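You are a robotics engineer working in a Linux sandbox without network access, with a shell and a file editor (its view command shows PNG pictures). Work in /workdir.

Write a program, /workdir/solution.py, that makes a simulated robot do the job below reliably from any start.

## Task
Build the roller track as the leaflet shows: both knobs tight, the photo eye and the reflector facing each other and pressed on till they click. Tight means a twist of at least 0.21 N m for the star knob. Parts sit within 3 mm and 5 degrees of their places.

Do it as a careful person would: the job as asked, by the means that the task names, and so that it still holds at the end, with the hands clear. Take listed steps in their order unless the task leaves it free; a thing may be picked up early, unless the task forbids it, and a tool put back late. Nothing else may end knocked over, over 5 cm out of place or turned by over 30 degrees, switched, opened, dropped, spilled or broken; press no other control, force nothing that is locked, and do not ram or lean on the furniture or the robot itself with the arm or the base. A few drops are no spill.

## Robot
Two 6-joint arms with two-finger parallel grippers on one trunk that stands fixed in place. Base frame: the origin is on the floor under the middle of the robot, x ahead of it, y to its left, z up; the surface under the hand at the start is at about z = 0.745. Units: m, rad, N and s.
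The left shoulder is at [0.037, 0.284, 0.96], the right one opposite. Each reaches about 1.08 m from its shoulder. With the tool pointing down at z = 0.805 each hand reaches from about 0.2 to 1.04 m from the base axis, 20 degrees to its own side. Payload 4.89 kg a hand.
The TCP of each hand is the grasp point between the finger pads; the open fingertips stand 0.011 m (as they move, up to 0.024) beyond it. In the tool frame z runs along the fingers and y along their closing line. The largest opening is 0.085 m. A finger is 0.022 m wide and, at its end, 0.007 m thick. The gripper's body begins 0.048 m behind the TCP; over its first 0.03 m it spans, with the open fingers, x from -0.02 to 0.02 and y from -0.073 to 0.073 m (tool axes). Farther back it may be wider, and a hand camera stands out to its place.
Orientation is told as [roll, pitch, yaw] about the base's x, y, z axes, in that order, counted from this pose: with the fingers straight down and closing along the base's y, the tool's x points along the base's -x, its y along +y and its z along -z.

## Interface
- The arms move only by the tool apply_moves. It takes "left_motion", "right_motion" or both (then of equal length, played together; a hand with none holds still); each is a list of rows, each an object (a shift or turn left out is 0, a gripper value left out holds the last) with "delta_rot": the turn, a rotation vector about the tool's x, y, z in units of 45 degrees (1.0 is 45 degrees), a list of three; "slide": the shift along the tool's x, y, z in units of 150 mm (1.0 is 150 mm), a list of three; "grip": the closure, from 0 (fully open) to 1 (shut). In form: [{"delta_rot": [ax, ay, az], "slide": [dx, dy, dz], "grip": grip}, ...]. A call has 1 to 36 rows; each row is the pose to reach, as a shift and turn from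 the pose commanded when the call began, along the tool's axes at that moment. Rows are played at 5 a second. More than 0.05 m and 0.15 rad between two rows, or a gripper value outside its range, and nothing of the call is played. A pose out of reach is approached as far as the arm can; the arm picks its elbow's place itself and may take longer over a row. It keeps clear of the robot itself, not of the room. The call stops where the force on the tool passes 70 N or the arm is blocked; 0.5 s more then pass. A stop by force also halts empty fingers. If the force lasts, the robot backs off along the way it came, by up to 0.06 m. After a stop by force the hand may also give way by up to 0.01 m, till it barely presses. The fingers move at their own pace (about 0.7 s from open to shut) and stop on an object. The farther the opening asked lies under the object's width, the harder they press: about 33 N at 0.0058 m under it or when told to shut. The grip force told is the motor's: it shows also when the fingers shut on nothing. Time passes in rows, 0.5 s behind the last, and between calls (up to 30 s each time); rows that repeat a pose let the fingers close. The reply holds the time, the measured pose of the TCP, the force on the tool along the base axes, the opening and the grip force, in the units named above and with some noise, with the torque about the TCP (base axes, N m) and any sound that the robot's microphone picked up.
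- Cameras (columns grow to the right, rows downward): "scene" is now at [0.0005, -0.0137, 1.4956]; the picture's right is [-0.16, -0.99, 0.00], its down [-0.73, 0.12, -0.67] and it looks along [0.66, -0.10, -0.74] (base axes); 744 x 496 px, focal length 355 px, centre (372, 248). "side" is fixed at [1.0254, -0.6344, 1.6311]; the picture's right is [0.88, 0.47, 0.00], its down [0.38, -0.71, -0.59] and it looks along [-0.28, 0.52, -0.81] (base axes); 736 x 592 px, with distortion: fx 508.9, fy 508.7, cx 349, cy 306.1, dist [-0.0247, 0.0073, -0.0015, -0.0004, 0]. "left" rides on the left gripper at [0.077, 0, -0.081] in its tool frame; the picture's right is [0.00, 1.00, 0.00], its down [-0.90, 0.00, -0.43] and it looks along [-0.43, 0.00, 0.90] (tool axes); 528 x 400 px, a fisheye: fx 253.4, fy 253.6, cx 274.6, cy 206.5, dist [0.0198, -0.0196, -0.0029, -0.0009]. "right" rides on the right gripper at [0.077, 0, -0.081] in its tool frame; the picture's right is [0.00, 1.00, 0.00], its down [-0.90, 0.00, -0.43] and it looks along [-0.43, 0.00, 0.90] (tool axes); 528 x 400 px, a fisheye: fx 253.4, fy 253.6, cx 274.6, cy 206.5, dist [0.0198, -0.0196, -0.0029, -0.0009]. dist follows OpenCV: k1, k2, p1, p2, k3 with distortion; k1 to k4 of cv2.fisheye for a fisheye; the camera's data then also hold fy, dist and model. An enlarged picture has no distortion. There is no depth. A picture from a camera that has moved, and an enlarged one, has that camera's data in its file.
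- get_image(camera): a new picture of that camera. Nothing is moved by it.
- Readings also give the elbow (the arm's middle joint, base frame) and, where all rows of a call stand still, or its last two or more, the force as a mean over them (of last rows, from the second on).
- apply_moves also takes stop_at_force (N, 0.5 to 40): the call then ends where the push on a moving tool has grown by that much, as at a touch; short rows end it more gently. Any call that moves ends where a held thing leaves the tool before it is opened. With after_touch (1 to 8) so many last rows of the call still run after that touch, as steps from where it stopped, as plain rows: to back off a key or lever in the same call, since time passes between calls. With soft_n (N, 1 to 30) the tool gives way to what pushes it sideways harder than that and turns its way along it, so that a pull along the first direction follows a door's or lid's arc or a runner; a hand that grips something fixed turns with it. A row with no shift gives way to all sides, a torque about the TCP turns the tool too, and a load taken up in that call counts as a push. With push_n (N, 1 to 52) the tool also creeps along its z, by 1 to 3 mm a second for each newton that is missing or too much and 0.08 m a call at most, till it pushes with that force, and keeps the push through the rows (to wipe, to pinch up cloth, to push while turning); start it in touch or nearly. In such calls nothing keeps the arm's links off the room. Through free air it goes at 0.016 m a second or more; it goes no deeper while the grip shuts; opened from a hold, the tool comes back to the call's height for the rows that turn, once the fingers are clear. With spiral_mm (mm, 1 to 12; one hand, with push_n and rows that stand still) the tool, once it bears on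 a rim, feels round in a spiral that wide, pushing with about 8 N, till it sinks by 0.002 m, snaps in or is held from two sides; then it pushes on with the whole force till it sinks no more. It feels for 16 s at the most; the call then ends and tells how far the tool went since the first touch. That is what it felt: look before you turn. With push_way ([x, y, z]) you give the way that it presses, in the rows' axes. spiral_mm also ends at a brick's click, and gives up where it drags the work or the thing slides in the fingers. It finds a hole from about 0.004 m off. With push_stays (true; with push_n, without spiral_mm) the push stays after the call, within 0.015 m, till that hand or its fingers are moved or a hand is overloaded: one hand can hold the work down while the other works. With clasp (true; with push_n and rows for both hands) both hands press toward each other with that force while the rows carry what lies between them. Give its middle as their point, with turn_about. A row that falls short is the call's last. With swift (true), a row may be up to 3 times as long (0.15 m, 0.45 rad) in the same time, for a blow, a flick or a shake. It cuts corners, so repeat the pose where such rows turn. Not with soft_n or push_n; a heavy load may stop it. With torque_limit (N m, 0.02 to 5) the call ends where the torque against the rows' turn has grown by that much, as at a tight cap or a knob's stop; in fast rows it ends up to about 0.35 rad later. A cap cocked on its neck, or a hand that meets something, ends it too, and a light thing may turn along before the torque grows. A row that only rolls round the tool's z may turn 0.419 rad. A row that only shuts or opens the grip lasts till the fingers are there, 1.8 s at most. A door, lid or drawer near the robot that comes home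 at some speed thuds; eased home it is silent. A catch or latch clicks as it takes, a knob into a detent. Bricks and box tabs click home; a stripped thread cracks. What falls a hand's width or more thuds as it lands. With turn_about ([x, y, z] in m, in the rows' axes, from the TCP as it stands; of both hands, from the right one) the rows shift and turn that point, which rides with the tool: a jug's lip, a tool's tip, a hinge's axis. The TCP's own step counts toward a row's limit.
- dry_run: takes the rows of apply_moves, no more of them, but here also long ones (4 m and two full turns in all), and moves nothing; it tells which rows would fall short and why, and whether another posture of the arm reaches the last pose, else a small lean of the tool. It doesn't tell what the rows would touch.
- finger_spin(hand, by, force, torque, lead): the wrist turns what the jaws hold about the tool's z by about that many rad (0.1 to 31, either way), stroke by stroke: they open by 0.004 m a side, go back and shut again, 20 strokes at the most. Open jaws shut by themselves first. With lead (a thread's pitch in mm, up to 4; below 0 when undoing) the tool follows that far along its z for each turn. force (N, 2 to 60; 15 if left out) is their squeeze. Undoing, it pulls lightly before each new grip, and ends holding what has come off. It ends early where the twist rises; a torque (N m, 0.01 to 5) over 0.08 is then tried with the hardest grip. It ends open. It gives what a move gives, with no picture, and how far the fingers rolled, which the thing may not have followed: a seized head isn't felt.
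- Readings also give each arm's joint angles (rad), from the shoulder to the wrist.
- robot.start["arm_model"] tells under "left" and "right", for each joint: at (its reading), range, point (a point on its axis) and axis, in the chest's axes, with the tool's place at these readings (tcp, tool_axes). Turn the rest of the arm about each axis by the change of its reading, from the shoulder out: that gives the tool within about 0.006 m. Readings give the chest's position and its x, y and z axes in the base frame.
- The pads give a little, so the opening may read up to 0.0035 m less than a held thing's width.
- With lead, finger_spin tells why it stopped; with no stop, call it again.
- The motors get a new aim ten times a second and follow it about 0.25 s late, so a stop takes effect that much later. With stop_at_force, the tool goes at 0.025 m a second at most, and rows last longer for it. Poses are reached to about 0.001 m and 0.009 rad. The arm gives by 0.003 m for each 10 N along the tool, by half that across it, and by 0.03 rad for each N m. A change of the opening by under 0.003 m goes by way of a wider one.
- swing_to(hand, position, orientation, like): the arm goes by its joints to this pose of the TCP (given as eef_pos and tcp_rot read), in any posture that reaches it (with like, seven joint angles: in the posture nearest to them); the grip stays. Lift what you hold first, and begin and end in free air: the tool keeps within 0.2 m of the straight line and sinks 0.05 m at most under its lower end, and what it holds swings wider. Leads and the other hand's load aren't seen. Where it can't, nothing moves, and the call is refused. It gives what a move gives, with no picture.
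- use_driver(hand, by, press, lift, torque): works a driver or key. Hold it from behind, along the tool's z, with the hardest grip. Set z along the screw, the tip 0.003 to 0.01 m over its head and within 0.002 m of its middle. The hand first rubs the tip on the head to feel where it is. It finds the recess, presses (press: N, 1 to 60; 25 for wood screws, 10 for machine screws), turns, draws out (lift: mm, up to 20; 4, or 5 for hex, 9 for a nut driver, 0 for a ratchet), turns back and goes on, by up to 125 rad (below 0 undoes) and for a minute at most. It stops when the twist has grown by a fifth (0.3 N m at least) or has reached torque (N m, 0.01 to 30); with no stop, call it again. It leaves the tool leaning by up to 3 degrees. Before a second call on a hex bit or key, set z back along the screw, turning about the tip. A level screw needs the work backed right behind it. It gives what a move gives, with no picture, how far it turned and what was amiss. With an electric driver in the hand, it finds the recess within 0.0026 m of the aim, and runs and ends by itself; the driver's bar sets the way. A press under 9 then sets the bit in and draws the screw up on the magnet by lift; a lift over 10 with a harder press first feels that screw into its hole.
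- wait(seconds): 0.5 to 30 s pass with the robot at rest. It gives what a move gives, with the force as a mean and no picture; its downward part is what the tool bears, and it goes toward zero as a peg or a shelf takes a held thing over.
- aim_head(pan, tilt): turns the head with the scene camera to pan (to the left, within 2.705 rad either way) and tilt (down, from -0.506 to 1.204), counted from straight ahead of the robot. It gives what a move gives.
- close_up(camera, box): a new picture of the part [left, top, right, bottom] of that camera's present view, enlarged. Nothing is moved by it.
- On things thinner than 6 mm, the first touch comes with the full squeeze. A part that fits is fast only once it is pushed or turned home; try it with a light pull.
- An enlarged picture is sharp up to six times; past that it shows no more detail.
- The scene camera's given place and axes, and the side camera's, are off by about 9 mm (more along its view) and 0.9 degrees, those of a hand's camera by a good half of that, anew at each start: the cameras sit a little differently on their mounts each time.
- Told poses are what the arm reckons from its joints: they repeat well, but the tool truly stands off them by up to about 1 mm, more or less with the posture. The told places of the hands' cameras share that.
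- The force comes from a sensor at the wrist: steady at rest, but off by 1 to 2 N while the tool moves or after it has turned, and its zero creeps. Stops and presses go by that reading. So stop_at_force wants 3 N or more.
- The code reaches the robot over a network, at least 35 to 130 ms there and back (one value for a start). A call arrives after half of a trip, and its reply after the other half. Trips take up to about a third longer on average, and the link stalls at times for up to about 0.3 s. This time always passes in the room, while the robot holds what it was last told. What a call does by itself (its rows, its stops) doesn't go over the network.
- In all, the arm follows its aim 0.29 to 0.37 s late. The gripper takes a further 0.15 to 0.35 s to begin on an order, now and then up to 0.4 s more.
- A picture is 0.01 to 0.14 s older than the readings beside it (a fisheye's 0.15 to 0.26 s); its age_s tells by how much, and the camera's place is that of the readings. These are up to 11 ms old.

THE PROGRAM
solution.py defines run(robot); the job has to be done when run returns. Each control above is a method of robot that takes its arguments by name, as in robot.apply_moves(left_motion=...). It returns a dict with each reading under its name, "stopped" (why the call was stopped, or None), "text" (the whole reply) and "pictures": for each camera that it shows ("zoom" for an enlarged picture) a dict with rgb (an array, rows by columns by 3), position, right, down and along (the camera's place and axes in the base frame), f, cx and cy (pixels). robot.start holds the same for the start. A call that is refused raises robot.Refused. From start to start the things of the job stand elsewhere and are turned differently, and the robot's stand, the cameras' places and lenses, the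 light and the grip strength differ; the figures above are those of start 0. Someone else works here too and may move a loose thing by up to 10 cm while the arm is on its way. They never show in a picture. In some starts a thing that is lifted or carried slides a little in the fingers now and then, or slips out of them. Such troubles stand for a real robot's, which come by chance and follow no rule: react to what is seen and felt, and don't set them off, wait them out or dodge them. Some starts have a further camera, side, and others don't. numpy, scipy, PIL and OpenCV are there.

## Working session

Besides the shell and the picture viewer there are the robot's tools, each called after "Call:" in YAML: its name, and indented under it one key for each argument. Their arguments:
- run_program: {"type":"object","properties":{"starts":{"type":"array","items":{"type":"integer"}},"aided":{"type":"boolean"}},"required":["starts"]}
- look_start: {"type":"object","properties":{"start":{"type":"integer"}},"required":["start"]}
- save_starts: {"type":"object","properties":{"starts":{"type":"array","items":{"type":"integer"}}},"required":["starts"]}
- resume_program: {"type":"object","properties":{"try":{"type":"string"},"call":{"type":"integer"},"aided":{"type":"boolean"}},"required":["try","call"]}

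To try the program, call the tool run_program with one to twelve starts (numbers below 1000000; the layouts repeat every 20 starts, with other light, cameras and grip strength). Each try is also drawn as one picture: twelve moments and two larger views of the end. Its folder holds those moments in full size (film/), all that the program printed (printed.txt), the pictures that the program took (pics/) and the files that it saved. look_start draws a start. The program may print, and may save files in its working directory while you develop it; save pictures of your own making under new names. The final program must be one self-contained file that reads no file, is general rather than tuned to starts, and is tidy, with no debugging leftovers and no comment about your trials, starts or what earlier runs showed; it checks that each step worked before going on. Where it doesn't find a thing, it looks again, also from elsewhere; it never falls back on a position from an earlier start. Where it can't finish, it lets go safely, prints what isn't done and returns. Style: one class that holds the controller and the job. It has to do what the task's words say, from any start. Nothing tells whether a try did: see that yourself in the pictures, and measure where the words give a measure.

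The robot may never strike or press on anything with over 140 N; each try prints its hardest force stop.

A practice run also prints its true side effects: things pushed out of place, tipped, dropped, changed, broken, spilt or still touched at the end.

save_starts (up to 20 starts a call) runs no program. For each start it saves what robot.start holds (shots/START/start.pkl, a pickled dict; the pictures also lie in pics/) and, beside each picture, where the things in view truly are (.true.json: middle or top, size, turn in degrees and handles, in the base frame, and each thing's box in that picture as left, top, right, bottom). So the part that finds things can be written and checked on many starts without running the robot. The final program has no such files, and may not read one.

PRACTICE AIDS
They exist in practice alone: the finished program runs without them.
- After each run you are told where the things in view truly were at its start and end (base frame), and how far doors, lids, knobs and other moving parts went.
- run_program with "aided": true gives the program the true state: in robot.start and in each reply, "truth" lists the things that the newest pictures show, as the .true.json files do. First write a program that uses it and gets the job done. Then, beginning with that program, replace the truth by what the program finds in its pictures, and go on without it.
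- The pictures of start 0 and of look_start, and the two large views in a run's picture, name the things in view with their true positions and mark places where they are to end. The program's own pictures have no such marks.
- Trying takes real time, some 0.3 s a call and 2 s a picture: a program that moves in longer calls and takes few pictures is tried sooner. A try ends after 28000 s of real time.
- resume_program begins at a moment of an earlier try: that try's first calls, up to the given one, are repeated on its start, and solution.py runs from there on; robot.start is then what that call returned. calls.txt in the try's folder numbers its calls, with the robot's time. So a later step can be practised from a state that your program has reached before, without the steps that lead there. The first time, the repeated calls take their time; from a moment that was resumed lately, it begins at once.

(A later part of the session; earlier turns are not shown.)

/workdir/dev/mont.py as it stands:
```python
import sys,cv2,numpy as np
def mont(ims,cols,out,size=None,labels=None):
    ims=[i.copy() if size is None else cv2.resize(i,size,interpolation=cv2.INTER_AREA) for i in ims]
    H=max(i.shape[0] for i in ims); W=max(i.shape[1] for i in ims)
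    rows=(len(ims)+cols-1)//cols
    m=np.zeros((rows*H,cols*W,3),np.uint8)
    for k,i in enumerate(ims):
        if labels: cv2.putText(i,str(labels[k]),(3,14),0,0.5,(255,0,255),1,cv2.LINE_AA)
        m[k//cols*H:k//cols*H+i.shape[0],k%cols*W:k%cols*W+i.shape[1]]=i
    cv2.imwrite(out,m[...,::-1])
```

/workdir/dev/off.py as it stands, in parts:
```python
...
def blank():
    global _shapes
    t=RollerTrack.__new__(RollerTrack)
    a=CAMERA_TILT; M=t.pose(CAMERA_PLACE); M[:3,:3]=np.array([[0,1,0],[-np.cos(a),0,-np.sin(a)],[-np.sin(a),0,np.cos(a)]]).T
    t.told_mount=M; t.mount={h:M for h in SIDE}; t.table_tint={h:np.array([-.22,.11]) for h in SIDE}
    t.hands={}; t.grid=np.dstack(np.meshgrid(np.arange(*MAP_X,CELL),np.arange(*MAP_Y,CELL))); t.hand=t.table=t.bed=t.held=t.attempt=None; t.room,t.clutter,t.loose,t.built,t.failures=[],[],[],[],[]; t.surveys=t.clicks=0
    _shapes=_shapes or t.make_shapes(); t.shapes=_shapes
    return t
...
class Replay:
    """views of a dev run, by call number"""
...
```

```bash
cd /workdir && cat > /tmp/stud.py <<'EOF'
exec(open('/workdir/dev/off.py').read())
R=Replay('013_start24'); t=blank()
print(sorted(R.pic)[:30])
EOF
python3 /tmp/stud.py; grep -n "" runs/013_start32/dev.txt | sed -n '/#63 /,/#85 /p' | cut -c1-200; grep -n "" runs/013_start27/dev.txt | sed -n '/#173 /,/#222 /p' | cut -c1-200
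```

```text
[4, 6, 8, 10, 13, 15, 17, 19, 21, 23, 25, 28, 33, 35, 37, 40, 42, 48, 56, 58, 64, 78, 80, 82, 84, 87, 89, 91, 93, 95]
96:  #63 r   (437.6 60.5 138.2) F(1.4 0.1 -9.6) T(-0.01 0.29 0.03) o16.0 g40 
97:  #64 r   (430.9 64.3 138.5) F(1.4 0.4 -10.2) T(-0.05 0.26 0.07) o16.0 g40 
98:    fit frame d(0.4 0.1 0.5)(0.01 0.15 0.09) e0.76 c0.91 m1.34 n237
99:    fit frame d(0.4 0.1 0.5)(0.02 0.17 0.10) e0.75 c0.92 m1.36 n266
100:    fit track d(-0.1 -0.0 0.7)(-0.03 0.01 0.22) e0.63 c1.00 m1.17 n753
101:  #66 r   (435.6 19.1 132.6) F(1.6 0.8 -10.3) T(-0.11 0.31 0.05) o16.0 g41 
102:  #67 r  {'stop_at_force': 6} (435.5 18.9 126.3) F(0.2 -0.1 -3.2) T(-0.01 0.02 0.01) o16.0 g39 
103:  #68 r  {'stop_at_force': 4} (435.7 18.5 110.7) F(-0.1 -0.6 -3.8) T(0.04 0.02 -0.04) o16.0 g40 
104:  #69 r  {'stop_at_force': 10} (435.7 18.5 98.4) F(0.7 0.7 -2.0) T(-0.03 0.10 0.00) o16.0 g40 stopped in row 6 (right hand): FORCE
105:  #70 r  {'stop_at_force': 10} (435.5 18.6 98.0) F(0.2 0.1 -4.2) T(-0.03 -0.09 -0.08) o16.0 g40 stopped in row 3 (right hand): FORCE
106:  #71 r  {'stop_at_force': 10} (435.3 18.9 73.8) F(-1.2 0.1 -4.7) T(0.04 -0.26 -0.08) o16.0 g39 stopped in row 9 (right hand): FORCE
107:  #72 r  {'stop_at_force': 10} (435.1 18.6 67.7) F(-1.1 -0.3 -4.4) T(0.09 -0.28 -0.09) o16.0 g40 stopped in row 4 (right hand): FORCE
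108:< LEFT frame 11.1
109:  #73 r   (435.7 18.6 139.4) F(-1.4 0.0 -3.8) T(-0.03 -0.21 -0.02) o16.0 g41 
110:> insert  t=209
111:  #74 r   (431.0 64.2 138.7) F(-0.5 -0.4 -3.7) T(0.04 -0.07 0.01) o16.0 g39 
112:    fit frame d(0.7 0.0 0.1)(0.01 -2.18 -0.01) e0.75 c0.92 m1.33 n232
113:    fit frame d(0.7 0.0 0.2)(0.05 -2.20 0.01) e0.74 c0.92 m1.33 n261
114:    fit track d(0.1 0.1 0.3)(-0.01 -0.00 -0.04) e0.63 c1.00 m1.17 n757
115:  #76 r   (434.4 19.0 132.6) F(-0.4 0.2 -3.9) T(-0.04 -0.05 0.00) o16.0 g39 
116:  #77 r  {'stop_at_force': 6} (434.4 19.0 126.6) F(-0.6 0.0 -2.4) T(0.00 -0.08 0.00) o16.0 g40 
117:  #78 r  {'stop_at_force': 4} (434.8 18.8 110.3) F(0.4 -0.4 -4.1) T(0.04 0.04 -0.02) o16.0 g40 
118:  #79 r  {'stop_at_force': 10} (434.7 18.9 61.6) F(-0.3 0.1 -3.2) T(-0.03 -0.03 0.01) o16.0 g40 
119:  #80 r  {'stop_at_force': 5} (434.9 18.7 56.3) F(-0.6 0.0 -3.0) T(0.02 -0.09 -0.02) o16.0 g39 stopped in row 7 (right hand): FORCE
120:< LEFT frame 0.2
121:  #81 r   (434.9 18.7 56.3) F(-0.8 -0.1 0.2) T(0.04 -0.12 -0.02) o23.5 g0 
122:  #82 r   (434.8 18.6 127.2) F(-0.2 0.2 -0.2) T(-0.02 -0.02 -0.02) o23.5 g0 
123:> check frame  t=226
124:    fit track d(-0.2 -0.3 0.8)(-0.04 0.00 0.08) e0.69 c0.98 m1.19 n737
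125:    fit frame d(-0.2 0.1 0.3)(0.04 0.12 0.09) e0.81 c1.00 m1.36 n349
126:> build roller  t=226
127:> pick roller  t=226
128:plan roller right (522.3 226.3 759.6)(-1.68 1.52 95.60) (0.0 0.0 15.8)(180.00 -0.00 0.00) o38 c0.00 
129:  #84 r   (521.4 227.3 110.1) F(0.7 1.0 -4.3) T(-0.13 0.15 0.02) o38.4 g0 
130:    fit roller d(-0.8 0.5 -5.1)(-0.00 -1.62 0.15) e0.58 c1.00 m1.03 n230
131:  #86 r   (522.0 225.1 60.3) F(1.0 0.5 -5.0) T(-0.06 0.21 0.04) o38.4 g0 
132:  #87 r  {'stop_at_force': 8} (521.8 225.0 24.5) F(0.3 -0.3 0.2) T(0.02 0.02 0.03) o38.4 g0 
133:  #88 r   (521.8 225.0 24.7) F(-0.2 -0.5 0.5) T(0.04 -0.02 0.02) o23.1 g40 
134:  #89 r   (521.6 224.9 54.7) F(-0.5 0.1 -0.5) T(0.01 -0.10 -0.01) o23.1 g40 
135:> insert  t=242
136:  #90 r   (535.8 81.5 129.8) F(-2.2 -0.9 7.1) T(0.14 -0.41 -0.06) o23.1 g40 
137:  #91 r   (535.9 75.5 94.1) F(-2.0 -0.9 7.5) T(0.14 -0.41 -0.06) o23.1 g40 
138:    fit roller d(-0.9 -0.0 0.3)(-0.02 0.19 -0.17) e0.60 c0.57 m0.85 n186
139:    fit roller d(0.9 0.1 2.7)(0.07 -0.94 -0.09) e0.63 c0.55 m1.05 n184
140:    fit track d(-0.1 0.2 0.4)(-0.05 -0.02 0.10) e0.59 c0.93 m1.02 n548
141:  #93 r   (535.9 75.6 80.8) F(-2.7 -0.8 7.8) T(0.09 -0.52 -0.07) o23.1 g40 
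142:  #94 r  {'stop_at_force': 6} (535.9 75.4 74.3) F(0.2 0.1 -0.1) T(-0.02 0.05 0.00) o23.1 g40 
143:  #95 r  {'stop_at_force': 5} (536.1 76.1 59.2) F(0.2 0.3 -0.6) T(-0.04 0.05 -0.02) o23.1 g39 stopped in row 13 (right hand): FORCE
144:< LEFT roller 0.4
145:  #96 r   (536.1 76.1 59.3) F(0.6 -0.5 -1.2) T(0.08 0.07 -0.02) o31.3 g0 
146:  #97 r   (535.7 76.2 129.6) F(0.1 -0.4 -0.8) T(0.07 0.01 -0.01) o31.3 g0 
147:> check roller  t=264
148:    fit track d(-0.1 -0.3 0.5)(-0.04 -0.03 -0.05) e0.67 c0.98 m1.19 n1086
149:    fit roller d(0.0 0.6 -0.2)(0.02 -0.39 -0.10) e0.68 c0.86 m1.23 n214
150:> build roller  t=264
151:> pick roller  t=264
152:plan roller left (615.6 487.2 758.7)(0.11 -1.91 5.91) (0.0 0.0 15.8)(0.00 180.00 0.00) o38 c0.28 
153:  #99 r   (558.9 -634.8 406.0) F(1.6 0.0 -5.4) T(0.00 0.31 0.04) o31.3 g0 
154:  #100 r   (400.8 -779.0 407.2) F(2.4 0.5 -6.9) T(-0.06 0.42 0.03) o31.3 g0 
155:  #101 r   (400.7 -779.1 406.3) F(2.0 0.6 -6.3) T(-0.05 0.35 0.04) o31.3 g0 
156:  #102 r   (400.8 -779.0 405.2) F(1.8 0.5 -6.2) T(-0.05 0.32 0.03) o31.3 g0 
157:  #103 l   (616.3 487.3 110.9) F(0.1 0.5 0.7) T(-0.06 0.00 -0.01) o38.4 g0 
158:  #104 l   (616.2 487.3 109.9) F(0.3 -0.4 0.3) T(0.06 0.03 -0.03) o38.4 g0 
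159:    fit roller d(-0.4 -0.8 -2.5)(-0.00 2.36 0.34) e0.65 c0.98 m1.23 n230
160:  #106 l   (615.4 486.2 62.1) F(0.0 0.4 0.0) T(-0.04 -0.03 -0.01) o38.4 g0 
161:  #107 l  {'stop_at_force': 8} (615.9 485.9 27.0) F(-0.1 -0.2 1.1) T(0.03 -0.02 0.01) o38.4 g0 
162:  #108 l   (615.9 485.8 27.1) F(0.1 -0.1 1.0) T(0.01 0.00 0.00) o23.1 g40 
163:  #109 l   (615.8 485.6 57.4) F(0.2 -0.4 -0.9) T(0.06 0.02 -0.01) o23.1 g40 
164:> insert  t=297
165:  #110 l   (495.0 70.6 94.8) F(-1.7 2.4 -0.2) T(-0.36 -0.15 -0.02) o23.1 g40 
166:    fit roller d(0.3 -0.2 0.2)(0.01 -0.17 0.28) e0.56 c0.65 m0.94 n187
167:    fit roller d(-0.5 -0.3 1.3)(0.02 0.34 0.30) e0.59 c0.66 m1.06 n188
168:    fit track d(-0.3 -0.2 0.4)(-0.11 0.07 -0.11) e0.66 c1.00 m1.15 n857
169:  #112 l   (495.1 69.5 84.0) F(-2.0 1.8 -0.4) T(-0.29 -0.20 -0.01) o23.1 g40 
170:  #113 l  {'stop_at_force': 6} (495.0 69.8 77.3) F(0.0 0.3 -0.3) T(-0.04 0.00 -0.01) o23.1 g40 
171:  #114 l  {'stop_at_force': 5} (495.2 69.7 61.5) F(0.0 -0.3 0.6) T(0.02 -0.02 0.00) o23.1 g40 stopped in row 14 (left hand): FORCE
172:< LEFT roller 0.3
173:  #115 l   (495.2 69.7 61.5) F(-0.2 -0.3 -0.2) T(0.04 -0.04 0.00) o31.3 g0 
174:  #116 l   (495.1 69.7 131.8) F(-0.2 -0.6 -1.1) T(0.08 -0.03 -0.03) o31.3 g0 
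175:> check roller  t=315
176:    fit track d(-0.1 0.1 0.5)(-0.06 -0.00 0.01) e0.70 c0.99 m1.24 n1437
177:    fit roller d(0.0 0.1 0.2)(0.01 1.07 -0.24) e0.68 c1.00 m1.30 n202
178:> build roller  t=315
179:> pick roller  t=315
180:plan roller left (690.5 359.4 761.2)(0.40 -0.40 89.46) (0.0 0.0 15.8)(0.00 180.00 0.00) o38 c0.34 
181:  #118 l   (689.7 358.6 128.2) F(3.8 -5.6 -0.4) T(0.88 0.38 0.03) o38.4 g0 
182:  #119 l   (690.3 359.5 112.8) F(4.0 -4.9 0.1) T(0.76 0.41 0.03) o38.4 g0 
183:    fit roller d(0.1 -0.5 1.4)(-0.00 1.23 0.49) e0.68 c0.86 m1.27 n206
184:  #121 l   (690.9 359.4 69.2) F(3.7 -5.1 0.0) T(0.77 0.37 0.02) o38.4 g0 
185:  #122 l  {'stop_at_force': 8} (690.6 359.5 34.3) F(0.6 0.5 0.1) T(-0.03 0.08 0.00) o38.4 g0 
186:  #123 l   (690.6 359.5 34.4) F(0.5 -0.1 0.0) T(0.06 0.06 0.01) o23.5 g40 
187:  #124 l   (690.7 359.4 64.6) F(-0.5 0.2 -1.4) T(0.00 -0.08 0.02) o23.5 g40 
188:> insert  t=334
189:  #125 l   (466.8 74.4 138.8) F(-3.3 5.2 -1.2) T(-0.77 -0.31 -0.01) o23.5 g40 
190:  #126 l   (453.1 66.6 94.8) F(-3.4 4.5 -1.1) T(-0.69 -0.32 -0.03) o23.5 g40 
191:    fit roller d(-0.0 -0.6 0.1)(-0.01 -0.01 -0.20) e0.61 c0.67 m1.01 n203
192:    fit roller d(-0.3 -0.6 0.5)(-0.11 0.21 -0.28) e0.62 c0.67 m1.05 n202
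193:    fit track d(-0.1 0.2 0.9)(-0.08 0.08 0.02) e0.70 c0.99 m1.23 n925
194:  #128 l   (453.9 66.7 84.9) F(-3.6 4.7 -0.8) T(-0.72 -0.36 0.00) o23.5 g40 
195:  #129 l  {'stop_at_force': 6} (454.1 66.9 78.8) F(-0.5 0.6 -0.5) T(-0.07 -0.07 -0.02) o23.5 g40 
196:  #130 l  {'stop_at_force': 5} (453.3 65.8 62.8) F(0.0 -0.5 -0.7) T(0.04 0.06 -0.01) o23.5 g40 stopped in row 14 (left hand): FORCE
197:< LEFT roller -0.8
198:  #131 l   (453.3 65.8 62.9) F(0.4 -0.4 -1.0) T(0.04 0.05 0.02) o31.3 g0 
199:  #132 l   (453.3 65.9 133.5) F(0.2 0.2 -0.9) T(-0.04 0.03 0.00) o31.3 g0 
200:> check roller  t=355
201:    fit track d(-0.1 0.1 0.5)(-0.04 0.01 -0.04) e0.68 c0.98 m1.22 n1832
202:    fit roller d(0.0 0.4 0.4)(-0.00 1.21 0.08) e0.67 c0.99 m1.30 n184
203:> build roller  t=355
204:> pick roller  t=355
205:plan roller left (329.3 508.8 759.6)(0.00 2.45 1.89) (16.0 0.0 15.8)(0.00 180.00 0.00) o38 c0.37 
206:  #134 l   (347.0 509.3 111.0) F(2.2 -2.1 -0.7) T(0.33 0.23 0.03) o38.4 g0 
207:  #135 l   (346.2 509.2 110.8) F(2.5 -2.2 -0.9) T(0.36 0.27 0.03) o38.4 g0 
208:    fit roller d(-1.3 -0.4 -3.5)(-0.00 -1.81 -0.35) e0.70 c0.94 m1.27 n206
209:  #137 l   (344.5 508.9 62.5) F(1.5 -2.2 -0.4) T(0.34 0.14 0.02) o38.4 g0 
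210:  #138 l  {'stop_at_force': 8} (344.0 508.8 27.4) F(0.1 -0.3 -0.2) T(0.05 -0.01 0.01) o38.4 g0 
211:  #139 l   (344.0 508.8 27.5) F(0.0 -0.2 -0.2) T(0.02 0.00 -0.01) o23.5 g39 
212:  #140 l   (343.9 508.8 57.6) F(0.0 -0.2 -1.4) T(0.02 -0.02 -0.01) o23.5 g40 
213:> insert  t=373
214:  #141 l   (408.2 78.3 95.2) F(2.3 -2.3 -1.1) T(0.38 0.25 0.00) o23.5 g40 
215:  #142 l   (409.0 78.3 95.0) F(2.6 -2.5 -1.1) T(0.39 0.28 0.03) o23.5 g40 
216:    fit roller d(0.2 -0.4 0.2)(0.01 -0.28 -0.13) e0.63 c0.85 m1.07 n192
217:    fit roller d(-0.5 -0.4 1.4)(0.02 0.41 -0.20) e0.62 c0.85 m1.08 n208
218:    fit track d(-0.2 -0.2 0.7)(0.02 -0.01 0.13) e0.69 c0.90 m1.16 n1014
219:  #144 l   (408.9 78.3 84.8) F(2.3 -2.7 -0.9) T(0.41 0.24 0.04) o23.5 g40 
220:  #145 l  {'stop_at_force': 6} (409.1 78.5 79.0) F(-0.4 0.0 -0.5) T(0.02 -0.05 0.00) o23.5 g40 
221:  #146 l  {'stop_at_force': 5} (409.1 78.7 61.4) F(-0.2 1.1 2.5) T(-0.21 -0.01 -0.01) o23.5 g40 
222:< LEFT roller -1.5
223:  #147 l   (409.2 78.5 59.7) F(0.2 0.3 -0.4) T(-0.04 0.01 -0.01) o31.3 g0 
224:  #148 l   (408.7 78.1 130.2) F(0.0 -0.2 -0.7) T(0.05 0.01 -0.01) o31.3 g0 
225:> check roller  t=391
226:    fit track d(-0.2 -0.2 0.8)(0.01 -0.00 0.01) e0.67 c0.93 m1.17 n2019
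227:    fit roller d(2.3 -0.4 0.1)(0.01 1.17 -0.51) e0.71 c0.92 m1.34 n159
228:> build roller  t=391
229:> pick roller  t=391
230:plan roller left (287.4 314.2 757.9)(0.08 -1.47 8.36) (5.2 0.0 17.7)(-0.00 -167.39 -0.00) o38 c0.40 
231:  #150 l   (309.8 317.5 108.9) F(-1.9 2.2 -0.1) T(-0.33 -0.20 0.06) o38.4 g0 
232:    fit roller d(0.2 -1.4 -1.7)(-0.00 0.46 -0.41) e0.64 c0.88 m1.22 n224
233:  #152 l   (292.9 313.8 64.3) F(-1.4 2.3 -0.6) T(-0.34 -0.12 0.05) o38.4 g0 
234:  #153 l  {'stop_at_force': 8} (292.8 313.6 29.3) F(0.4 -0.2 0.1) T(0.01 0.06 0.00) o38.4 g0 
235:  #154 l   (292.8 313.7 29.3) F(-0.1 -0.3 0.1) T(0.04 0.00 -0.02) o23.5 g40 
236:  #155 l   (292.3 313.6 59.6) F(-0.6 0.1 -0.8) T(-0.02 -0.05 0.00) o23.5 g40 
237:> insert  t=409
238:  #156 l   (370.4 53.5 96.6) F(-2.5 3.0 -1.0) T(-0.44 -0.24 -0.09) o23.5 g40 
239:    fit roller d(-2.0 -0.3 0.6)(-0.00 0.03 -0.03) e0.68 c0.99 m1.13 n199
240:    fit roller d(-2.1 -0.3 1.2)(-0.04 0.12 0.02) e0.68 c0.99 m1.23 n197
241:    fit track d(0.4 0.7 0.8)(0.06 -0.05 -0.14) e0.73 c0.99 m1.18 n895
242:  #158 l   (369.7 51.2 86.1) F(-2.4 2.1 -0.6) T(-0.31 -0.24 -0.09) o23.5 g40 
243:  #159 l  {'stop_at_force': 6} (369.7 50.9 79.6) F(0.0 0.0 -0.7) T(-0.04 0.01 0.01) o23.5 g40 
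244:  #160 l  {'stop_at_force': 5} (370.0 51.3 64.6) F(-0.5 0.8 0.9) T(-0.10 -0.08 0.00) o23.5 g40 stopped in row 13 (left hand): FORCE
245:< LEFT roller 1.0
246:  #161 l   (370.0 51.3 64.6) F(-0.2 0.8 0.2) T(-0.11 -0.03 -0.01) o31.5 g0 
247:  #162 l   (369.7 51.2 134.3) F(0.0 0.5 -1.2) T(-0.03 -0.01 -0.03) o31.5 g0 
248:> check roller  t=426
249:    fit track d(0.2 -0.2 0.6)(-0.04 -0.07 -0.01) e0.72 c0.98 m1.24 n1669
250:    fit roller d(1.1 -0.4 0.0)(-0.00 1.11 -0.00) e0.71 c1.00 m1.31 n195
251:> build stop  t=426
252:> pick stop  t=426
253:plan stop left (706.6 117.4 745.0)(-0.04 -0.04 74.32) (0.0 0.0 54.0)(0.00 180.00 0.00) o34 c0.03 
254:  #164 l   (706.0 116.3 133.3) F(3.1 -4.3 0.5) T(0.67 0.30 0.02) o34.4 g0 
255:  #165 l   (706.0 116.3 133.4) F(3.5 -4.1 -0.2) T(0.66 0.35 0.02) o34.4 g0 
256:    fit stop d(0.1 0.1 -0.0)(-0.06 0.03 -0.13) e0.78 c1.00 m1.36 n340
257:  #167 l   (706.3 117.2 88.8) F(3.3 -3.9 0.0) T(0.60 0.33 0.04) o34.4 g0 
258:  #168 l  {'stop_at_force': 8} (706.4 117.3 53.8) F(0.7 -0.3 0.4) T(0.06 0.09 0.00) o34.4 g0 
259:  #169 l   (706.4 117.3 53.8) F(0.7 -0.5 0.8) T(0.08 0.08 0.01) o19.5 g40 
260:  #170 l   (706.2 117.1 84.0) F(0.3 -0.2 -1.2) T(0.03 0.05 -0.02) o19.5 g40 
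261:> insert  t=444
262:  #171 l   (327.0 55.3 120.3) F(-3.5 3.8 -0.7) T(-0.59 -0.35 -0.07) o19.5 g40 
263:  #172 l   (327.1 55.3 120.5) F(-3.3 4.4 -0.6) T(-0.66 -0.33 -0.07) o19.5 g40 
264:    fit stop d(-0.1 -0.4 -0.0)(0.05 0.20 -0.06) e0.78 c1.00 m1.35 n300
265:    fit stop d(-0.4 -0.4 0.0)(0.06 0.45 -0.09) e0.79 c1.00 m1.37 n300
266:    fit track d(0.2 0.1 1.0)(-0.06 -0.03 0.02) e0.67 c0.98 m1.18 n1061
267:  #174 l   (327.3 55.4 114.5) F(-2.6 4.0 -1.0) T(-0.64 -0.22 -0.04) o19.5 g40 
268:  #175 l  {'stop_at_force': 6} (327.4 55.2 108.8) F(-0.5 0.1 -0.8) T(-0.02 -0.09 0.01) o19.5 g40 
269:  #176 l  {'stop_at_force': 4} (327.3 55.1 105.6) F(0.2 0.3 0.7) T(0.01 0.04 -0.04) o19.5 g39 stopped in row 4 (left hand): FORCE
270:< LEFT stop 32.7
271:  #177 l   (326.9 55.6 120.7) F(0.4 0.1 -1.6) T(0.02 0.07 -0.02) o19.5 g40 
272:> insert  t=460
273:  #178 l   (326.9 55.5 120.7) F(0.2 0.0 -1.4) T(0.01 0.03 -0.02) o19.5 g40 
274:    fit stop d(-0.1 -0.0 -0.0)(0.01 0.13 -0.00) e0.77 c1.00 m1.33 n313
275:    fit stop d(-0.3 -0.0 0.0)(0.01 0.30 -0.01) e0.77 c1.00 m1.34 n313
276:    fit track d(-0.1 -0.1 1.1)(-0.05 -0.03 0.02) e0.67 c0.98 m1.18 n1048
277:  #180 l   (327.0 55.5 114.9) F(0.2 0.4 -1.2) T(-0.06 0.04 -0.01) o19.5 g40 
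278:  #181 l  {'stop_at_force': 6} (327.1 55.2 109.0) F(-0.1 -0.4 -1.0) T(0.06 -0.02 -0.01) o19.5 g40 
279:  #182 l  {'stop_at_force': 4} (326.9 55.4 105.6) F(-0.3 -0.2 0.7) T(0.10 -0.03 0.00) o19.5 g40 stopped in row 4 (left hand): FORCE
280:< LEFT stop 32.6
281:  #183 l   (326.8 55.3 121.0) F(0.3 -0.1 -1.8) T(0.01 0.02 -0.02) o19.5 g40 
282:> insert  t=468
283:  #184 l   (326.8 55.3 121.0) F(0.2 0.0 -1.7) T(0.00 0.03 0.00) o19.5 g40 
284:    fit stop d(-0.1 -0.0 0.0)(-0.01 0.07 0.02) e0.75 c1.00 m1.33 n313
285:    fit stop d(-0.2 0.0 0.1)(-0.00 0.19 0.03) e0.76 c1.00 m1.33 n313
286:    fit track d(0.2 0.1 1.0)(-0.06 -0.04 -0.01) e0.66 c0.98 m1.18 n1045
287:  #186 l   (327.0 55.4 114.4) F(0.3 0.3 -1.0) T(-0.04 0.03 -0.01) o19.5 g40 
288:  #187 l  {'stop_at_force': 6} (327.3 55.0 108.7) F(-0.2 -0.5 -1.0) T(0.05 -0.01 0.02) o19.5 g41 
289:  #188 l  {'stop_at_force': 4} (327.2 55.1 105.6) F(-0.1 0.5 0.6) T(0.03 -0.01 0.01) o19.5 g40 stopped in row 4 (left hand): FORCE
290:< LEFT stop 32.7
291:  #189 l   (327.0 55.1 120.7) F(-0.2 0.3 -2.1) T(-0.03 -0.03 0.00) o19.5 g40 
292:! build RuntimeError('the stop does not go into its place')
293:> recover  t=476
294:> set_down  t=476
295:plan stop left (510.0 -60.0 745.0)(0.00 0.00 0.00) (0.0 0.0 54.0)(180.00 -0.00 0.00) o34 c0.04 
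296:  #190 l   (509.4 -59.7 83.3) F(1.8 -2.2 -0.9) T(0.36 0.18 0.03) o19.5 g40 
297:  #191 l  {'stop_at_force': 8} (509.4 -59.7 68.3) F(0.2 0.2 -1.2) T(-0.04 0.03 -0.02) o19.5 g40 
< truncated lines 204-369 >
...) o46 c0.10 
464:  #312 l   (651.2 249.6 106.1) F(-1.9 3.4 -0.3) T(-0.52 -0.16 -0.01) o46.0 g0 
465:  #313 l   (651.1 249.8 107.1) F(-1.9 3.3 -0.7) T(-0.50 -0.17 -0.03) o46.0 g0 
466:    fit knob d(-0.8 -0.4 -0.0)(0.01 -0.01 17.62) e0.68 c0.82 m1.15 n134
467:  #315 l   (650.2 249.3 61.9) F(-1.7 2.9 -0.1) T(-0.46 -0.13 -0.01) o46.0 g0 
468:  #316 l  {'stop_at_force': 8} (650.3 249.4 27.4) F(-0.1 -0.4 -0.4) T(0.06 -0.03 0.00) o46.0 g0 
469:  #317 l   (650.3 249.4 27.4) F(0.1 -0.3 0.1) T(0.04 0.00 0.01) o31.3 g39 
470:  #318 l   (650.4 249.5 57.7) F(-0.3 -0.3 -1.7) T(0.04 -0.04 0.00) o31.3 g39 
471:> insert  t=793
472:  #319 l   (306.5 99.1 144.4) F(4.1 -4.2 -1.3) T(0.67 0.44 0.04) o31.3 g39 
473:  #320 l   (300.4 99.1 144.1) F(4.1 -4.8 -0.5) T(0.77 0.43 0.01) o31.3 g39 
474:    fit knob d(-0.7 -0.6 0.0)(0.02 -0.00 0.00) e0.67 c0.92 m1.14 n134
475:    fit knob d(-0.6 -0.5 0.2)(0.30 -0.13 0.01) e0.68 c0.92 m1.15 n134
476:    fit track d(-0.4 -0.3 0.0)(-0.01 0.11 -0.05) e0.64 c0.94 m1.04 n1453
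477:  #322 l   (299.7 99.0 113.4) F(3.4 -4.3 -0.6) T(0.69 0.33 0.04) o31.3 g39 
478:  #323 l   (299.4 98.8 112.0) F(3.6 -4.4 -0.2) T(0.72 0.36 0.05) o31.3 g39 
479:  #324 l  {'stop_at_force': 6} (299.8 98.4 106.1) F(-0.3 -0.1 -0.1) T(0.00 -0.02 -0.01) o31.3 g39 
480:  #325 l  {'stop_at_force': 5} (299.6 98.8 103.0) F(0.4 -0.5 0.1) T(0.07 0.00 -0.01) o31.3 g39 stopped in row 4 (left hand): FORCE
481:< LEFT knob 5.9
482:> tighten t=810
483:  #326 l finger_spin {'by': 25, 'force': 15, 'torque': 0.3, 'lead': 1.0} (299.5 98.8 101.4) F(-4.2 5.2 -0.8) T(-0.82 -0.45 -0.05) o47.3 g0 fingers rolled: 20.071 | strokes: 7
484:  #327 l finger_spin {'by': 25, 'force': 15, 'torque': 0.3, 'lead': 1.0} (299.0 98.5 99.9) F(-4.2 5.3 -0.3) T(-0.83 -0.41 -0.02) o47.3 g0 fingers rolled: 15.708 | strokes: 6
485:  #328 l finger_spin {'by': 25, 'force': 15, 'torque': 0.3, 'lead': 1.0} (299.2 98.2 100.0) F(-3.1 4.5 -0.6) T(-0.71 -0.30 -0.02) o47.3 g0 fingers rolled: 2.304 | strokes: 3 | stopped: the twist a
486:  #329 l   (299.2 98.2 100.0) F(-3.1 4.5 -0.3) T(-0.70 -0.29 -0.03) o56.1 g0 
487:  #330 l   (299.4 98.4 170.2) F(-3.4 4.5 -0.7) T(-0.71 -0.36 -0.04) o56.1 g0 
488:> check knob  t=977
489:    fit track d(0.6 0.0 0.4)(-0.00 0.02 -0.05) e0.70 c0.94 m1.24 n1677
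490:    fit knob d(0.9 -0.1 -0.0)(-0.21 -0.37 -0.17) e0.67 c0.85 m1.13 n137
491:> build knob  t=977
492:> pick knob  t=977
493:plan knob left (618.5 11.1 745.0)(-0.00 -0.00 14.97) (0.0 0.0 27.7)(180.00 -0.00 0.00) o46 c0.11 
494:  #332 l   (618.9 11.6 107.4) F(-4.0 5.3 0.1) T(-0.83 -0.40 -0.03) o46.0 g0 
495:    fit knob d(-0.1 0.5 -0.0)(0.01 -0.02 16.60) e0.68 c0.82 m1.18 n137
496:  #334 l   (618.9 12.3 62.5) F(-3.9 5.1 -0.2) T(-0.81 -0.39 -0.04) o46.0 g0 
497:  #335 l  {'stop_at_force': 8} (618.9 12.0 27.5) F(0.3 -0.4 0.1) T(0.03 0.03 0.00) o46.0 g0 
498:  #336 l   (619.0 12.0 27.6) F(0.0 -0.1 0.6) T(0.01 0.00 0.01) o31.9 g40 
499:  #337 l   (619.0 12.0 57.4) F(0.0 -0.1 -0.3) T(0.03 0.01 0.00) o31.9 g40 
500:> insert  t=992
501:  #338 l   (362.8 -7.0 140.8) F(4.0 -3.6 -0.1) T(0.57 0.44 0.04) o31.9 g40 
502:  #339 l   (308.4 6.2 143.0) F(4.7 -5.2 -0.2) T(0.83 0.48 0.05) o31.9 g40 
503:    fit knob d(-0.9 0.3 0.1)(0.06 0.01 0.00) e0.59 c0.85 m0.99 n134
504:    fit knob d(-0.3 0.3 0.8)(0.45 -0.48 -0.01) e0.61 c0.85 m1.04 n134
505:    fit track d(-0.7 -0.4 0.3)(0.06 0.07 0.02) e0.59 c0.73 m0.98 n962
506:  #341 l   (308.5 5.8 112.7) F(4.5 -5.1 0.3) T(0.79 0.48 0.03) o31.9 g39 
507:  #342 l  {'stop_at_force': 6} (308.5 6.3 106.6) F(0.1 -0.7 -0.5) T(0.09 0.01 -0.01) o31.9 g40 
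508:  #343 l  {'stop_at_force': 5} (308.0 6.1 103.4) F(-0.5 0.1 -0.1) T(-0.05 0.03 0.01) o31.9 g40 stopped in row 4 (left hand): FORCE
509:< LEFT knob 5.7
510:> tighten t=1009
511:  #344 l finger_spin {'by': 25, 'force': 15, 'torque': 0.3, 'lead': 1.0} (308.5 6.8 101.2) F(-4.2 5.4 0.1) T(-0.85 -0.42 -0.02) o47.7 g0 fingers rolled: 20.246 | strokes: 7
512:  #345 l finger_spin {'by': 25, 'force': 15, 'torque': 0.3, 'lead': 1.0} (308.5 6.6 100.3) F(-4.4 5.4 -0.1) T(-0.84 -0.46 -0.05) o47.7 g0 fingers rolled: 15.708 | strokes: 6
513:  #346 l finger_spin {'by': 25, 'force': 15, 'torque': 0.3, 'lead': 1.0} (308.1 7.0 100.1) F(-3.6 4.6 -0.5) T(-0.71 -0.38 -0.02) o48.1 g0 fingers rolled: 2.217 | strokes: 3 | stopped: the twist at
514:  #347 l   (308.1 7.0 100.1) F(-3.7 4.4 -0.2) T(-0.70 -0.41 -0.02) o56.1 g0 
515:  #348 l   (308.0 7.0 170.4) F(-3.7 4.5 -0.5) T(-0.71 -0.40 -0.03) o56.1 g0 
516:> check knob  t=1176
517:    fit track d(0.6 0.6 0.3)(-0.01 0.04 -0.02) e0.72 c0.96 m1.16 n1820
518:    fit knob d(0.5 0.2 -0.2)(-0.21 0.49 0.07) e0.70 c0.84 m1.19 n137
519:> build eye  t=1176
520:> pick eye  t=1176
521:plan eye left (737.5 445.3 745.0)(-0.02 -0.01 67.98) (0.0 0.0 33.9)(0.00 180.00 0.00) o36 c0.02 
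522:  #350 l   (736.3 446.0 114.1) F(0.1 0.0 -0.1) T(0.01 -0.02 0.02) o35.9 g0 
523:  #351 l   (736.3 446.1 114.3) F(-0.1 -0.1 0.0) T(0.03 -0.02 0.01) o35.9 g0 
524:    fit eye d(-0.5 0.1 0.0)(-0.03 -0.01 -0.66) e0.76 c0.55 m1.18 n212
525:    fit eye d(0.1 0.4 0.0)(-0.04 0.03 -0.62) e0.59 c0.56 m0.96 n230
526:    fit eye d(0.5 -0.1 0.0)(0.02 0.02 -0.65) e0.50 c0.62 m0.86 n259
527:    fit eye d(-0.1 -0.4 0.0)(0.04 -0.03 -0.66) e0.60 c0.55 m0.98 n226
528:  #353 l   (736.7 445.3 68.8) F(0.1 0.3 0.0) T(-0.06 0.00 0.03) o35.9 g0 
529:  #354 l  {'stop_at_force': 8} (737.0 445.1 33.9) F(0.3 -0.2 -0.1) T(0.05 0.03 -0.02) o35.9 g0 
530:  #355 l   (736.9 445.1 33.9) F(-0.2 -0.2 0.0) T(0.04 -0.04 -0.04) o22.1 g40 
531:  #356 l   (737.0 445.3 63.5) F(0.1 -0.2 -0.4) T(0.02 0.01 -0.02) o22.1 g40 
532:> insert  t=1195
533:  #357 l   (555.4 121.9 159.1) F(-3.8 4.4 -1.1) T(-0.65 -0.40 -0.06) o22.1 g40 
534:  #358 l   (555.4 122.0 159.1) F(-3.4 4.4 -0.8) T(-0.65 -0.36 -0.06) o22.1 g40 
535:    fit eye d(0.4 -0.3 0.0)(0.00 -0.21 0.02) e0.77 c0.99 m1.24 n202
536:    fit eye d(0.7 -0.2 -0.5)(0.33 1.24 -0.35) e0.78 c0.99 m1.37 n161
537:    fit track d(-0.1 -0.3 -0.4)(-0.01 0.00 0.12) e0.69 c0.96 m1.19 n1011
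538:  #360 l   (554.8 124.4 127.9) F(-3.7 4.3 0.3) T(-0.65 -0.39 -0.01) o22.1 g40 
539:  #361 l  {'stop_at_force': 6} (554.7 124.4 122.0) F(0.3 0.3 -0.4) T(-0.03 0.02 -0.03) o22.1 g40 
540:  #362 l  {'stop_at_force': 5} (554.4 122.8 104.1) F(-0.7 -2.6 -2.1) T(0.10 -0.10 0.01) o22.1 g40 heard: snap | stopped in row 16 (left hand): FORCE
541:< LEFT eye 0.0
542:> press_on 0.042185252953297336 t=1212
543:  #363 l   (554.3 122.5 104.1) F(0.0 0.2 -0.1) T(-0.05 0.02 -0.01) o30.0 g0 
544:  #364 l   (554.7 123.6 175.0) F(-0.1 -0.4 -0.9) T(0.04 -0.01 0.01) o30.0 g0 
545:> check eye  t=1217
546:    fit track d(0.4 -0.5 -0.5)(-0.03 -0.02 0.05) e0.69 c0.94 m1.21 n1689
547:    fit eye d(0.1 -0.7 1.0)(-0.03 -0.46 0.02) e0.76 c0.98 m1.30 n212
548:> build reflector  t=1217
549:> pick reflector  t=1217
550:plan reflector left (640.1 86.1 745.0)(0.00 -0.00 50.08) (0.0 0.0 33.9)(180.00 -0.00 0.00) o36 c0.03 
551:  #366 l   (640.0 85.5 114.2) F(-1.0 0.8 -0.3) T(-0.13 -0.11 -0.01) o35.9 g0 
552:    fit reflector d(-1.0 0.4 0.0)(-0.01 -0.02 0.24) e0.77 c1.00 m1.19 n271
553:    fit reflector d(0.5 0.6 0.0)(0.00 -0.01 0.05) e0.62 c0.87 m1.09 n278
554:    fit reflector d(0.6 -0.4 0.0)(0.00 -0.02 0.28) e0.65 c0.89 m1.12 n196
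555:    fit reflector d(-0.4 -0.6 0.0)(-0.00 -0.01 0.38) e0.63 c0.87 m1.10 n277
556:  #368 l   (639.2 85.4 69.5) F(-0.9 0.7 -0.4) T(-0.13 -0.11 0.00) o35.9 g0 
557:  #369 l  {'stop_at_force': 8} (639.3 85.1 34.2) F(0.2 0.1 0.3) T(-0.01 0.04 0.01) o35.9 g0 
558:  #370 l   (639.3 85.1 34.2) F(0.3 -0.2 0.0) T(0.04 0.05 0.02) o22.1 g40 
559:  #371 l   (638.8 85.3 64.5) F(0.1 -0.8 -0.8) T(0.13 0.01 0.00) o22.1 g39 
560:> insert  t=1231
561:  #372 l   (563.8 30.6 159.3) F(0.8 -1.3 -0.6) T(0.21 0.08 0.00) o22.1 g39 
562:    fit reflector d(-0.5 0.4 -0.1)(-0.04 0.02 0.04) e0.75 c0.94 m1.15 n250
563:    fit reflector d(-2.7 0.2 -1.7)(-0.04 1.41 0.15) e0.78 c0.95 m1.29 n230
564:    fit track d(-0.7 -0.1 -0.3)(-0.06 -0.02 -0.29) e0.67 c0.95 m1.09 n1092
565:  #374 l   (564.4 31.8 129.7) F(0.6 -1.1 0.0) T(0.20 0.05 0.01) o22.1 g40 
566:  #375 l  {'stop_at_force': 6} (564.4 31.5 123.8) F(0.1 -0.1 -0.4) T(0.00 0.04 0.01) o22.1 g40 
567:  #376 l  {'stop_at_force': 5} (563.4 30.7 104.9) F(-1.2 -0.3 -2.2) T(-0.33 -0.18 -0.04) o22.1 g40 heard: snap | stopped in row 16 (left hand): FORCE
568:< LEFT reflector -0.6
569:> press_on -0.5699583880810488 t=1243
570:  #377 l   (564.3 30.7 105.7) F(-0.1 0.4 -0.3) T(-0.08 0.00 -0.02) o30.0 g0 
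571:  #378 l   (564.5 31.8 175.1) F(0.3 -0.3 -0.6) T(0.05 0.05 -0.03) o30.0 g0 
572:> check reflector  t=1247
573:    fit track d(-0.1 -0.2 -0.3)(-0.04 -0.02 0.32) e0.73 c0.96 m1.24 n1739
574:    fit reflector d(-1.4 1.3 0.1)(0.16 1.65 0.67) e0.84 c1.00 m1.42 n262
575:  #380 l   (448.5 742.5 401.4) F(2.6 -3.2 -0.9) T(0.52 0.28 -0.01) o30.0 g0 
576:  #381 l   (397.4 780.1 402.2) F(2.9 -3.3 -0.3) T(0.54 0.30 0.01) o30.0 g0 
577:  #382 l   (399.3 779.5 404.2) F(2.4 -3.1 -0.2) T(0.51 0.23 0.01) o30.0 g0 
578:real 1341 s cpu 85 s calls 382
269:  #173 l   (419.4 -39.5 130.6) F(0.3 -1.3 -2.0) T(0.16 0.09 0.02) o16.0 g24 
270:    fit rail d(0.1 -0.4 -0.0)(0.01 0.10 -0.01) e0.78 c1.00 m1.39 n164
271:    fit rail d(0.0 -0.4 -0.3)(0.04 0.23 -0.01) e0.78 c1.00 m1.40 n178
272:    fit track d(0.4 0.4 0.6)(-0.02 -0.00 -0.08) e0.66 c0.94 m1.15 n1299
273:  #175 l   (402.3 3.8 124.6) F(0.0 -1.0 -2.2) T(0.13 0.04 0.00) o16.0 g24 
274:  #176 l  {'stop_at_force': 6} (403.0 3.9 118.3) F(-0.2 0.2 0.6) T(-0.05 0.05 0.00) o16.0 g24 
275:  #177 l  {'stop_at_force': 4} (402.3 3.6 103.6) F(-0.4 0.0 -1.4) T(0.04 0.09 0.11) o16.0 g24 stopped in row 10 (left hand): FORCE
276:< LEFT rail 21.1
277:  #178 l   (402.0 3.8 129.8) F(-0.3 0.0 -1.5) T(-0.01 -0.03 0.00) o16.0 g24 
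278:> insert  t=467
279:  #179 l   (418.2 -39.7 130.0) F(0.6 0.2 -2.3) T(-0.05 0.12 0.00) o16.0 g24 
280:    fit rail d(0.1 0.0 0.0)(0.00 -0.69 0.02) e0.79 c1.00 m1.41 n165
281:    fit rail d(0.2 0.0 0.5)(0.01 -0.98 0.02) e0.79 c1.00 m1.42 n174
282:    fit track d(-0.0 0.1 0.4)(-0.02 0.02 -0.00) e0.65 c0.94 m1.13 n1307
283:  #181 l   (401.9 3.7 124.2) F(-0.2 -0.4 -1.7) T(0.04 -0.01 0.01) o16.0 g24 
284:  #182 l  {'stop_at_force': 6} (402.1 3.6 118.7) F(0.0 0.2 -1.3) T(-0.05 0.02 0.00) o16.0 g24 
285:  #183 l  {'stop_at_force': 4} (402.1 3.8 102.0) F(0.2 0.6 -0.2) T(-0.05 0.08 0.02) o16.0 g23 
286:  #184 l  {'stop_at_force': 10} (402.2 3.9 87.6) F(0.3 -0.4 -0.8) T(0.08 0.09 0.04) o16.0 g24 
287:  #185 l  {'stop_at_force': 5} (402.3 4.0 81.7) F(-0.6 0.2 0.0) T(0.11 -0.23 0.06) o16.0 g24 stopped in row 7 (left hand): FORCE
288:< LEFT rail -1.0
289:  #186 l   (402.3 4.0 81.7) F(-0.4 0.0 -0.6) T(-0.01 -0.07 0.00) o24.5 g0 
290:  #187 l   (403.1 4.2 151.9) F(-0.2 0.0 -0.6) T(0.01 -0.04 -0.02) o24.5 g0 
291:> check rail  t=484
292:    fit track d(0.1 -0.4 1.0)(0.01 -0.02 -0.04) e0.68 c0.94 m1.15 n1466
293:    fit rail d(-0.0 0.2 0.2)(0.00 0.21 -0.07) e0.85 c1.00 m1.55 n178
294:> build rail  t=484
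295:> pick rail  t=484
296:plan rail right (620.4 -388.7 745.0)(-0.01 0.00 160.10) (42.0 -0.0 29.6)(180.00 -0.00 0.00) o30 c0.01 
297:  #189 l   (465.8 717.0 400.0) F(-0.3 -0.4 -0.4) T(0.04 -0.06 0.00) o24.5 g0 
298:  #190 l   (403.4 781.6 401.8) F(-0.6 -0.7 -1.0) T(0.08 -0.10 0.00) o24.5 g0 
299:  #191 l   (400.1 780.5 404.0) F(-0.5 -0.8 -1.0) T(0.08 -0.07 0.00) o24.5 g0 
300:  #192 r   (580.4 -374.2 169.5) F(-0.6 0.7 0.4) T(-0.13 -0.12 -0.02) o29.5 g0 
301:    fit rail d(0.1 0.9 0.0)(-0.00 0.01 -0.02) e0.79 c1.00 m1.50 n250
302:  #194 r   (580.0 -375.4 63.8) F(-0.5 0.1 0.4) T(-0.04 -0.09 0.00) o29.5 g0 
303:  #195 r  {'stop_at_force': 8} (579.7 -375.3 29.4) F(0.2 0.4 0.1) T(-0.04 0.01 -0.03) o29.5 g0 
304:  #196 r   (579.6 -375.3 29.6) F(-0.5 0.3 0.0) T(-0.06 -0.10 -0.02) o16.0 g24 
305:  #197 r   (579.5 -375.4 59.8) F(0.5 0.3 -0.8) T(-0.02 0.11 -0.03) o16.0 g23 
306:> insert  t=512
307:  #198 r   (417.5 -39.8 129.6) F(0.8 -0.5 -0.6) T(0.11 0.14 -0.01) o16.0 g24 
308:    fit rail d(0.3 0.2 0.0)(-0.00 -0.14 -0.11) e0.80 c1.00 m1.38 n161
309:    fit rail d(0.2 0.1 0.3)(-0.03 0.03 -0.08) e0.80 c1.00 m1.39 n151
310:    fit track d(-0.1 -0.2 0.6)(0.01 0.00 -0.10) e0.61 c0.94 m1.08 n1230
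311:  #200 r   (432.7 -82.0 124.0) F(0.2 -0.4 -0.2) T(0.07 0.09 -0.01) o16.0 g24 
312:  #201 r  {'stop_at_force': 6} (433.2 -81.9 117.9) F(0.1 -0.5 -1.0) T(0.06 0.02 0.01) o16.0 g24 
313:  #202 r  {'stop_at_force': 4} (433.1 -82.0 102.7) F(0.3 0.3 -0.6) T(-0.05 0.06 0.06) o16.0 g24 
314:  #203 r  {'stop_at_force': 10} (433.8 -81.9 95.2) F(-0.2 -0.1 0.2) T(0.07 -0.13 -0.01) o16.0 g24 stopped in row 5 (right hand): FORCE
315:  #204 r  {'stop_at_force': 10} (433.8 -81.9 95.2) F(-0.6 0.2 1.1) T(0.01 -0.09 -0.02) o16.0 g24 stopped in row 3 (right hand): FORCE
316:  #205 r  {'stop_at_force': 10} (433.8 -81.9 95.1) F(-0.6 0.3 1.9) T(-0.03 -0.05 -0.05) o16.0 g24 stopped in row 3 (right hand): FORCE
317:  #206 r  {'stop_at_force': 10} (433.8 -81.9 95.2) F(0.2 0.1 0.5) T(-0.01 0.00 0.02) o16.0 g24 stopped in row 3 (right hand): FORCE
318:< LEFT rail 13.1
319:  #207 r   (434.4 -81.9 129.5) F(0.2 -0.4 -1.4) T(0.05 0.07 -0.02) o16.0 g24 
320:> insert  t=531
321:  #208 r   (418.2 -38.1 129.8) F(0.0 -0.3 -1.0) T(0.03 0.03 -0.02) o16.0 g24 
322:    fit rail d(0.3 -0.2 0.0)(0.01 -1.79 0.13) e0.77 c1.00 m1.28 n159
323:    fit rail d(0.8 0.1 -2.7)(-0.01 -3.75 -0.09) e0.80 c1.00 m1.38 n174
324:    fit track d(-0.0 -0.0 0.7)(0.01 -0.00 0.04) e0.60 c0.86 m1.04 n1200
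325:  #210 r   (432.3 -82.0 124.1) F(-0.1 0.3 -1.0) T(-0.04 0.03 -0.01) o16.0 g24 
326:  #211 r  {'stop_at_force': 6} (432.3 -82.0 117.8) F(0.0 -0.1 -0.8) T(0.00 0.02 0.01) o16.0 g23 
327:  #212 r  {'stop_at_force': 4} (432.3 -82.4 101.6) F(0.7 -0.2 -0.8) T(0.03 0.13 0.02) o16.0 g24 
328:  #213 r  {'stop_at_force': 10} (432.6 -82.4 97.5) F(-0.5 0.3 -1.1) T(0.01 -0.01 0.05) o16.0 g24 stopped in row 4 (right hand): FORCE
329:  #214 r  {'stop_at_force': 10} (432.6 -82.3 94.8) F(0.2 0.1 0.5) T(0.01 0.01 0.00) o16.0 g23 stopped in row 3 (right hand): FORCE
330:  #215 r  {'stop_at_force': 10} (432.5 -82.2 94.8) F(0.2 0.3 1.1) T(-0.04 0.02 0.01) o16.0 g24 stopped in row 3 (right hand): FORCE
331:  #216 r  {'stop_at_force': 10} (432.5 -82.2 94.8) F(0.4 0.3 0.5) T(-0.02 -0.02 0.00) o16.0 g24 stopped in row 3 (right hand): FORCE
332:< LEFT rail 12.6
333:  #217 r   (433.5 -82.5 130.1) F(-0.6 -0.5 -0.8) T(0.06 -0.05 -0.01) o16.0 g24 
334:> insert  t=546
335:  #218 r   (416.4 -39.2 129.3) F(-0.2 -0.4 -0.4) T(0.05 0.01 -0.01) o16.0 g24 
336:    fit rail d(0.1 -0.3 0.0)(0.02 -2.24 0.14) e0.79 c1.00 m1.28 n166
337:    fit rail d(0.7 0.1 -2.5)(-0.01 -3.89 -0.05) e0.82 c1.00 m1.41 n182
338:    fit track d(0.0 0.2 0.4)(0.01 0.03 -0.05) e0.62 c0.90 m1.06 n1261
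339:  #220 r   (430.9 -82.3 123.8) F(0.3 -0.3 -0.2) T(0.04 0.08 0.00) o16.0 g24 
340:  #221 r  {'stop_at_force': 6} (430.7 -82.8 117.7) F(0.3 0.0 -0.6) T(-0.02 0.08 0.01) o16.0 g24 
341:  #222 r  {'stop_at_force': 4} (431.2 -83.1 101.1) F(-0.6 0.0 -0.6) T(0.00 -0.05 0.00) o16.0 g23 
```

```bash
cd /workdir && python3 dev/shots.py 013_start24 48,56,64 528 raw
```

```text
(no output)
```

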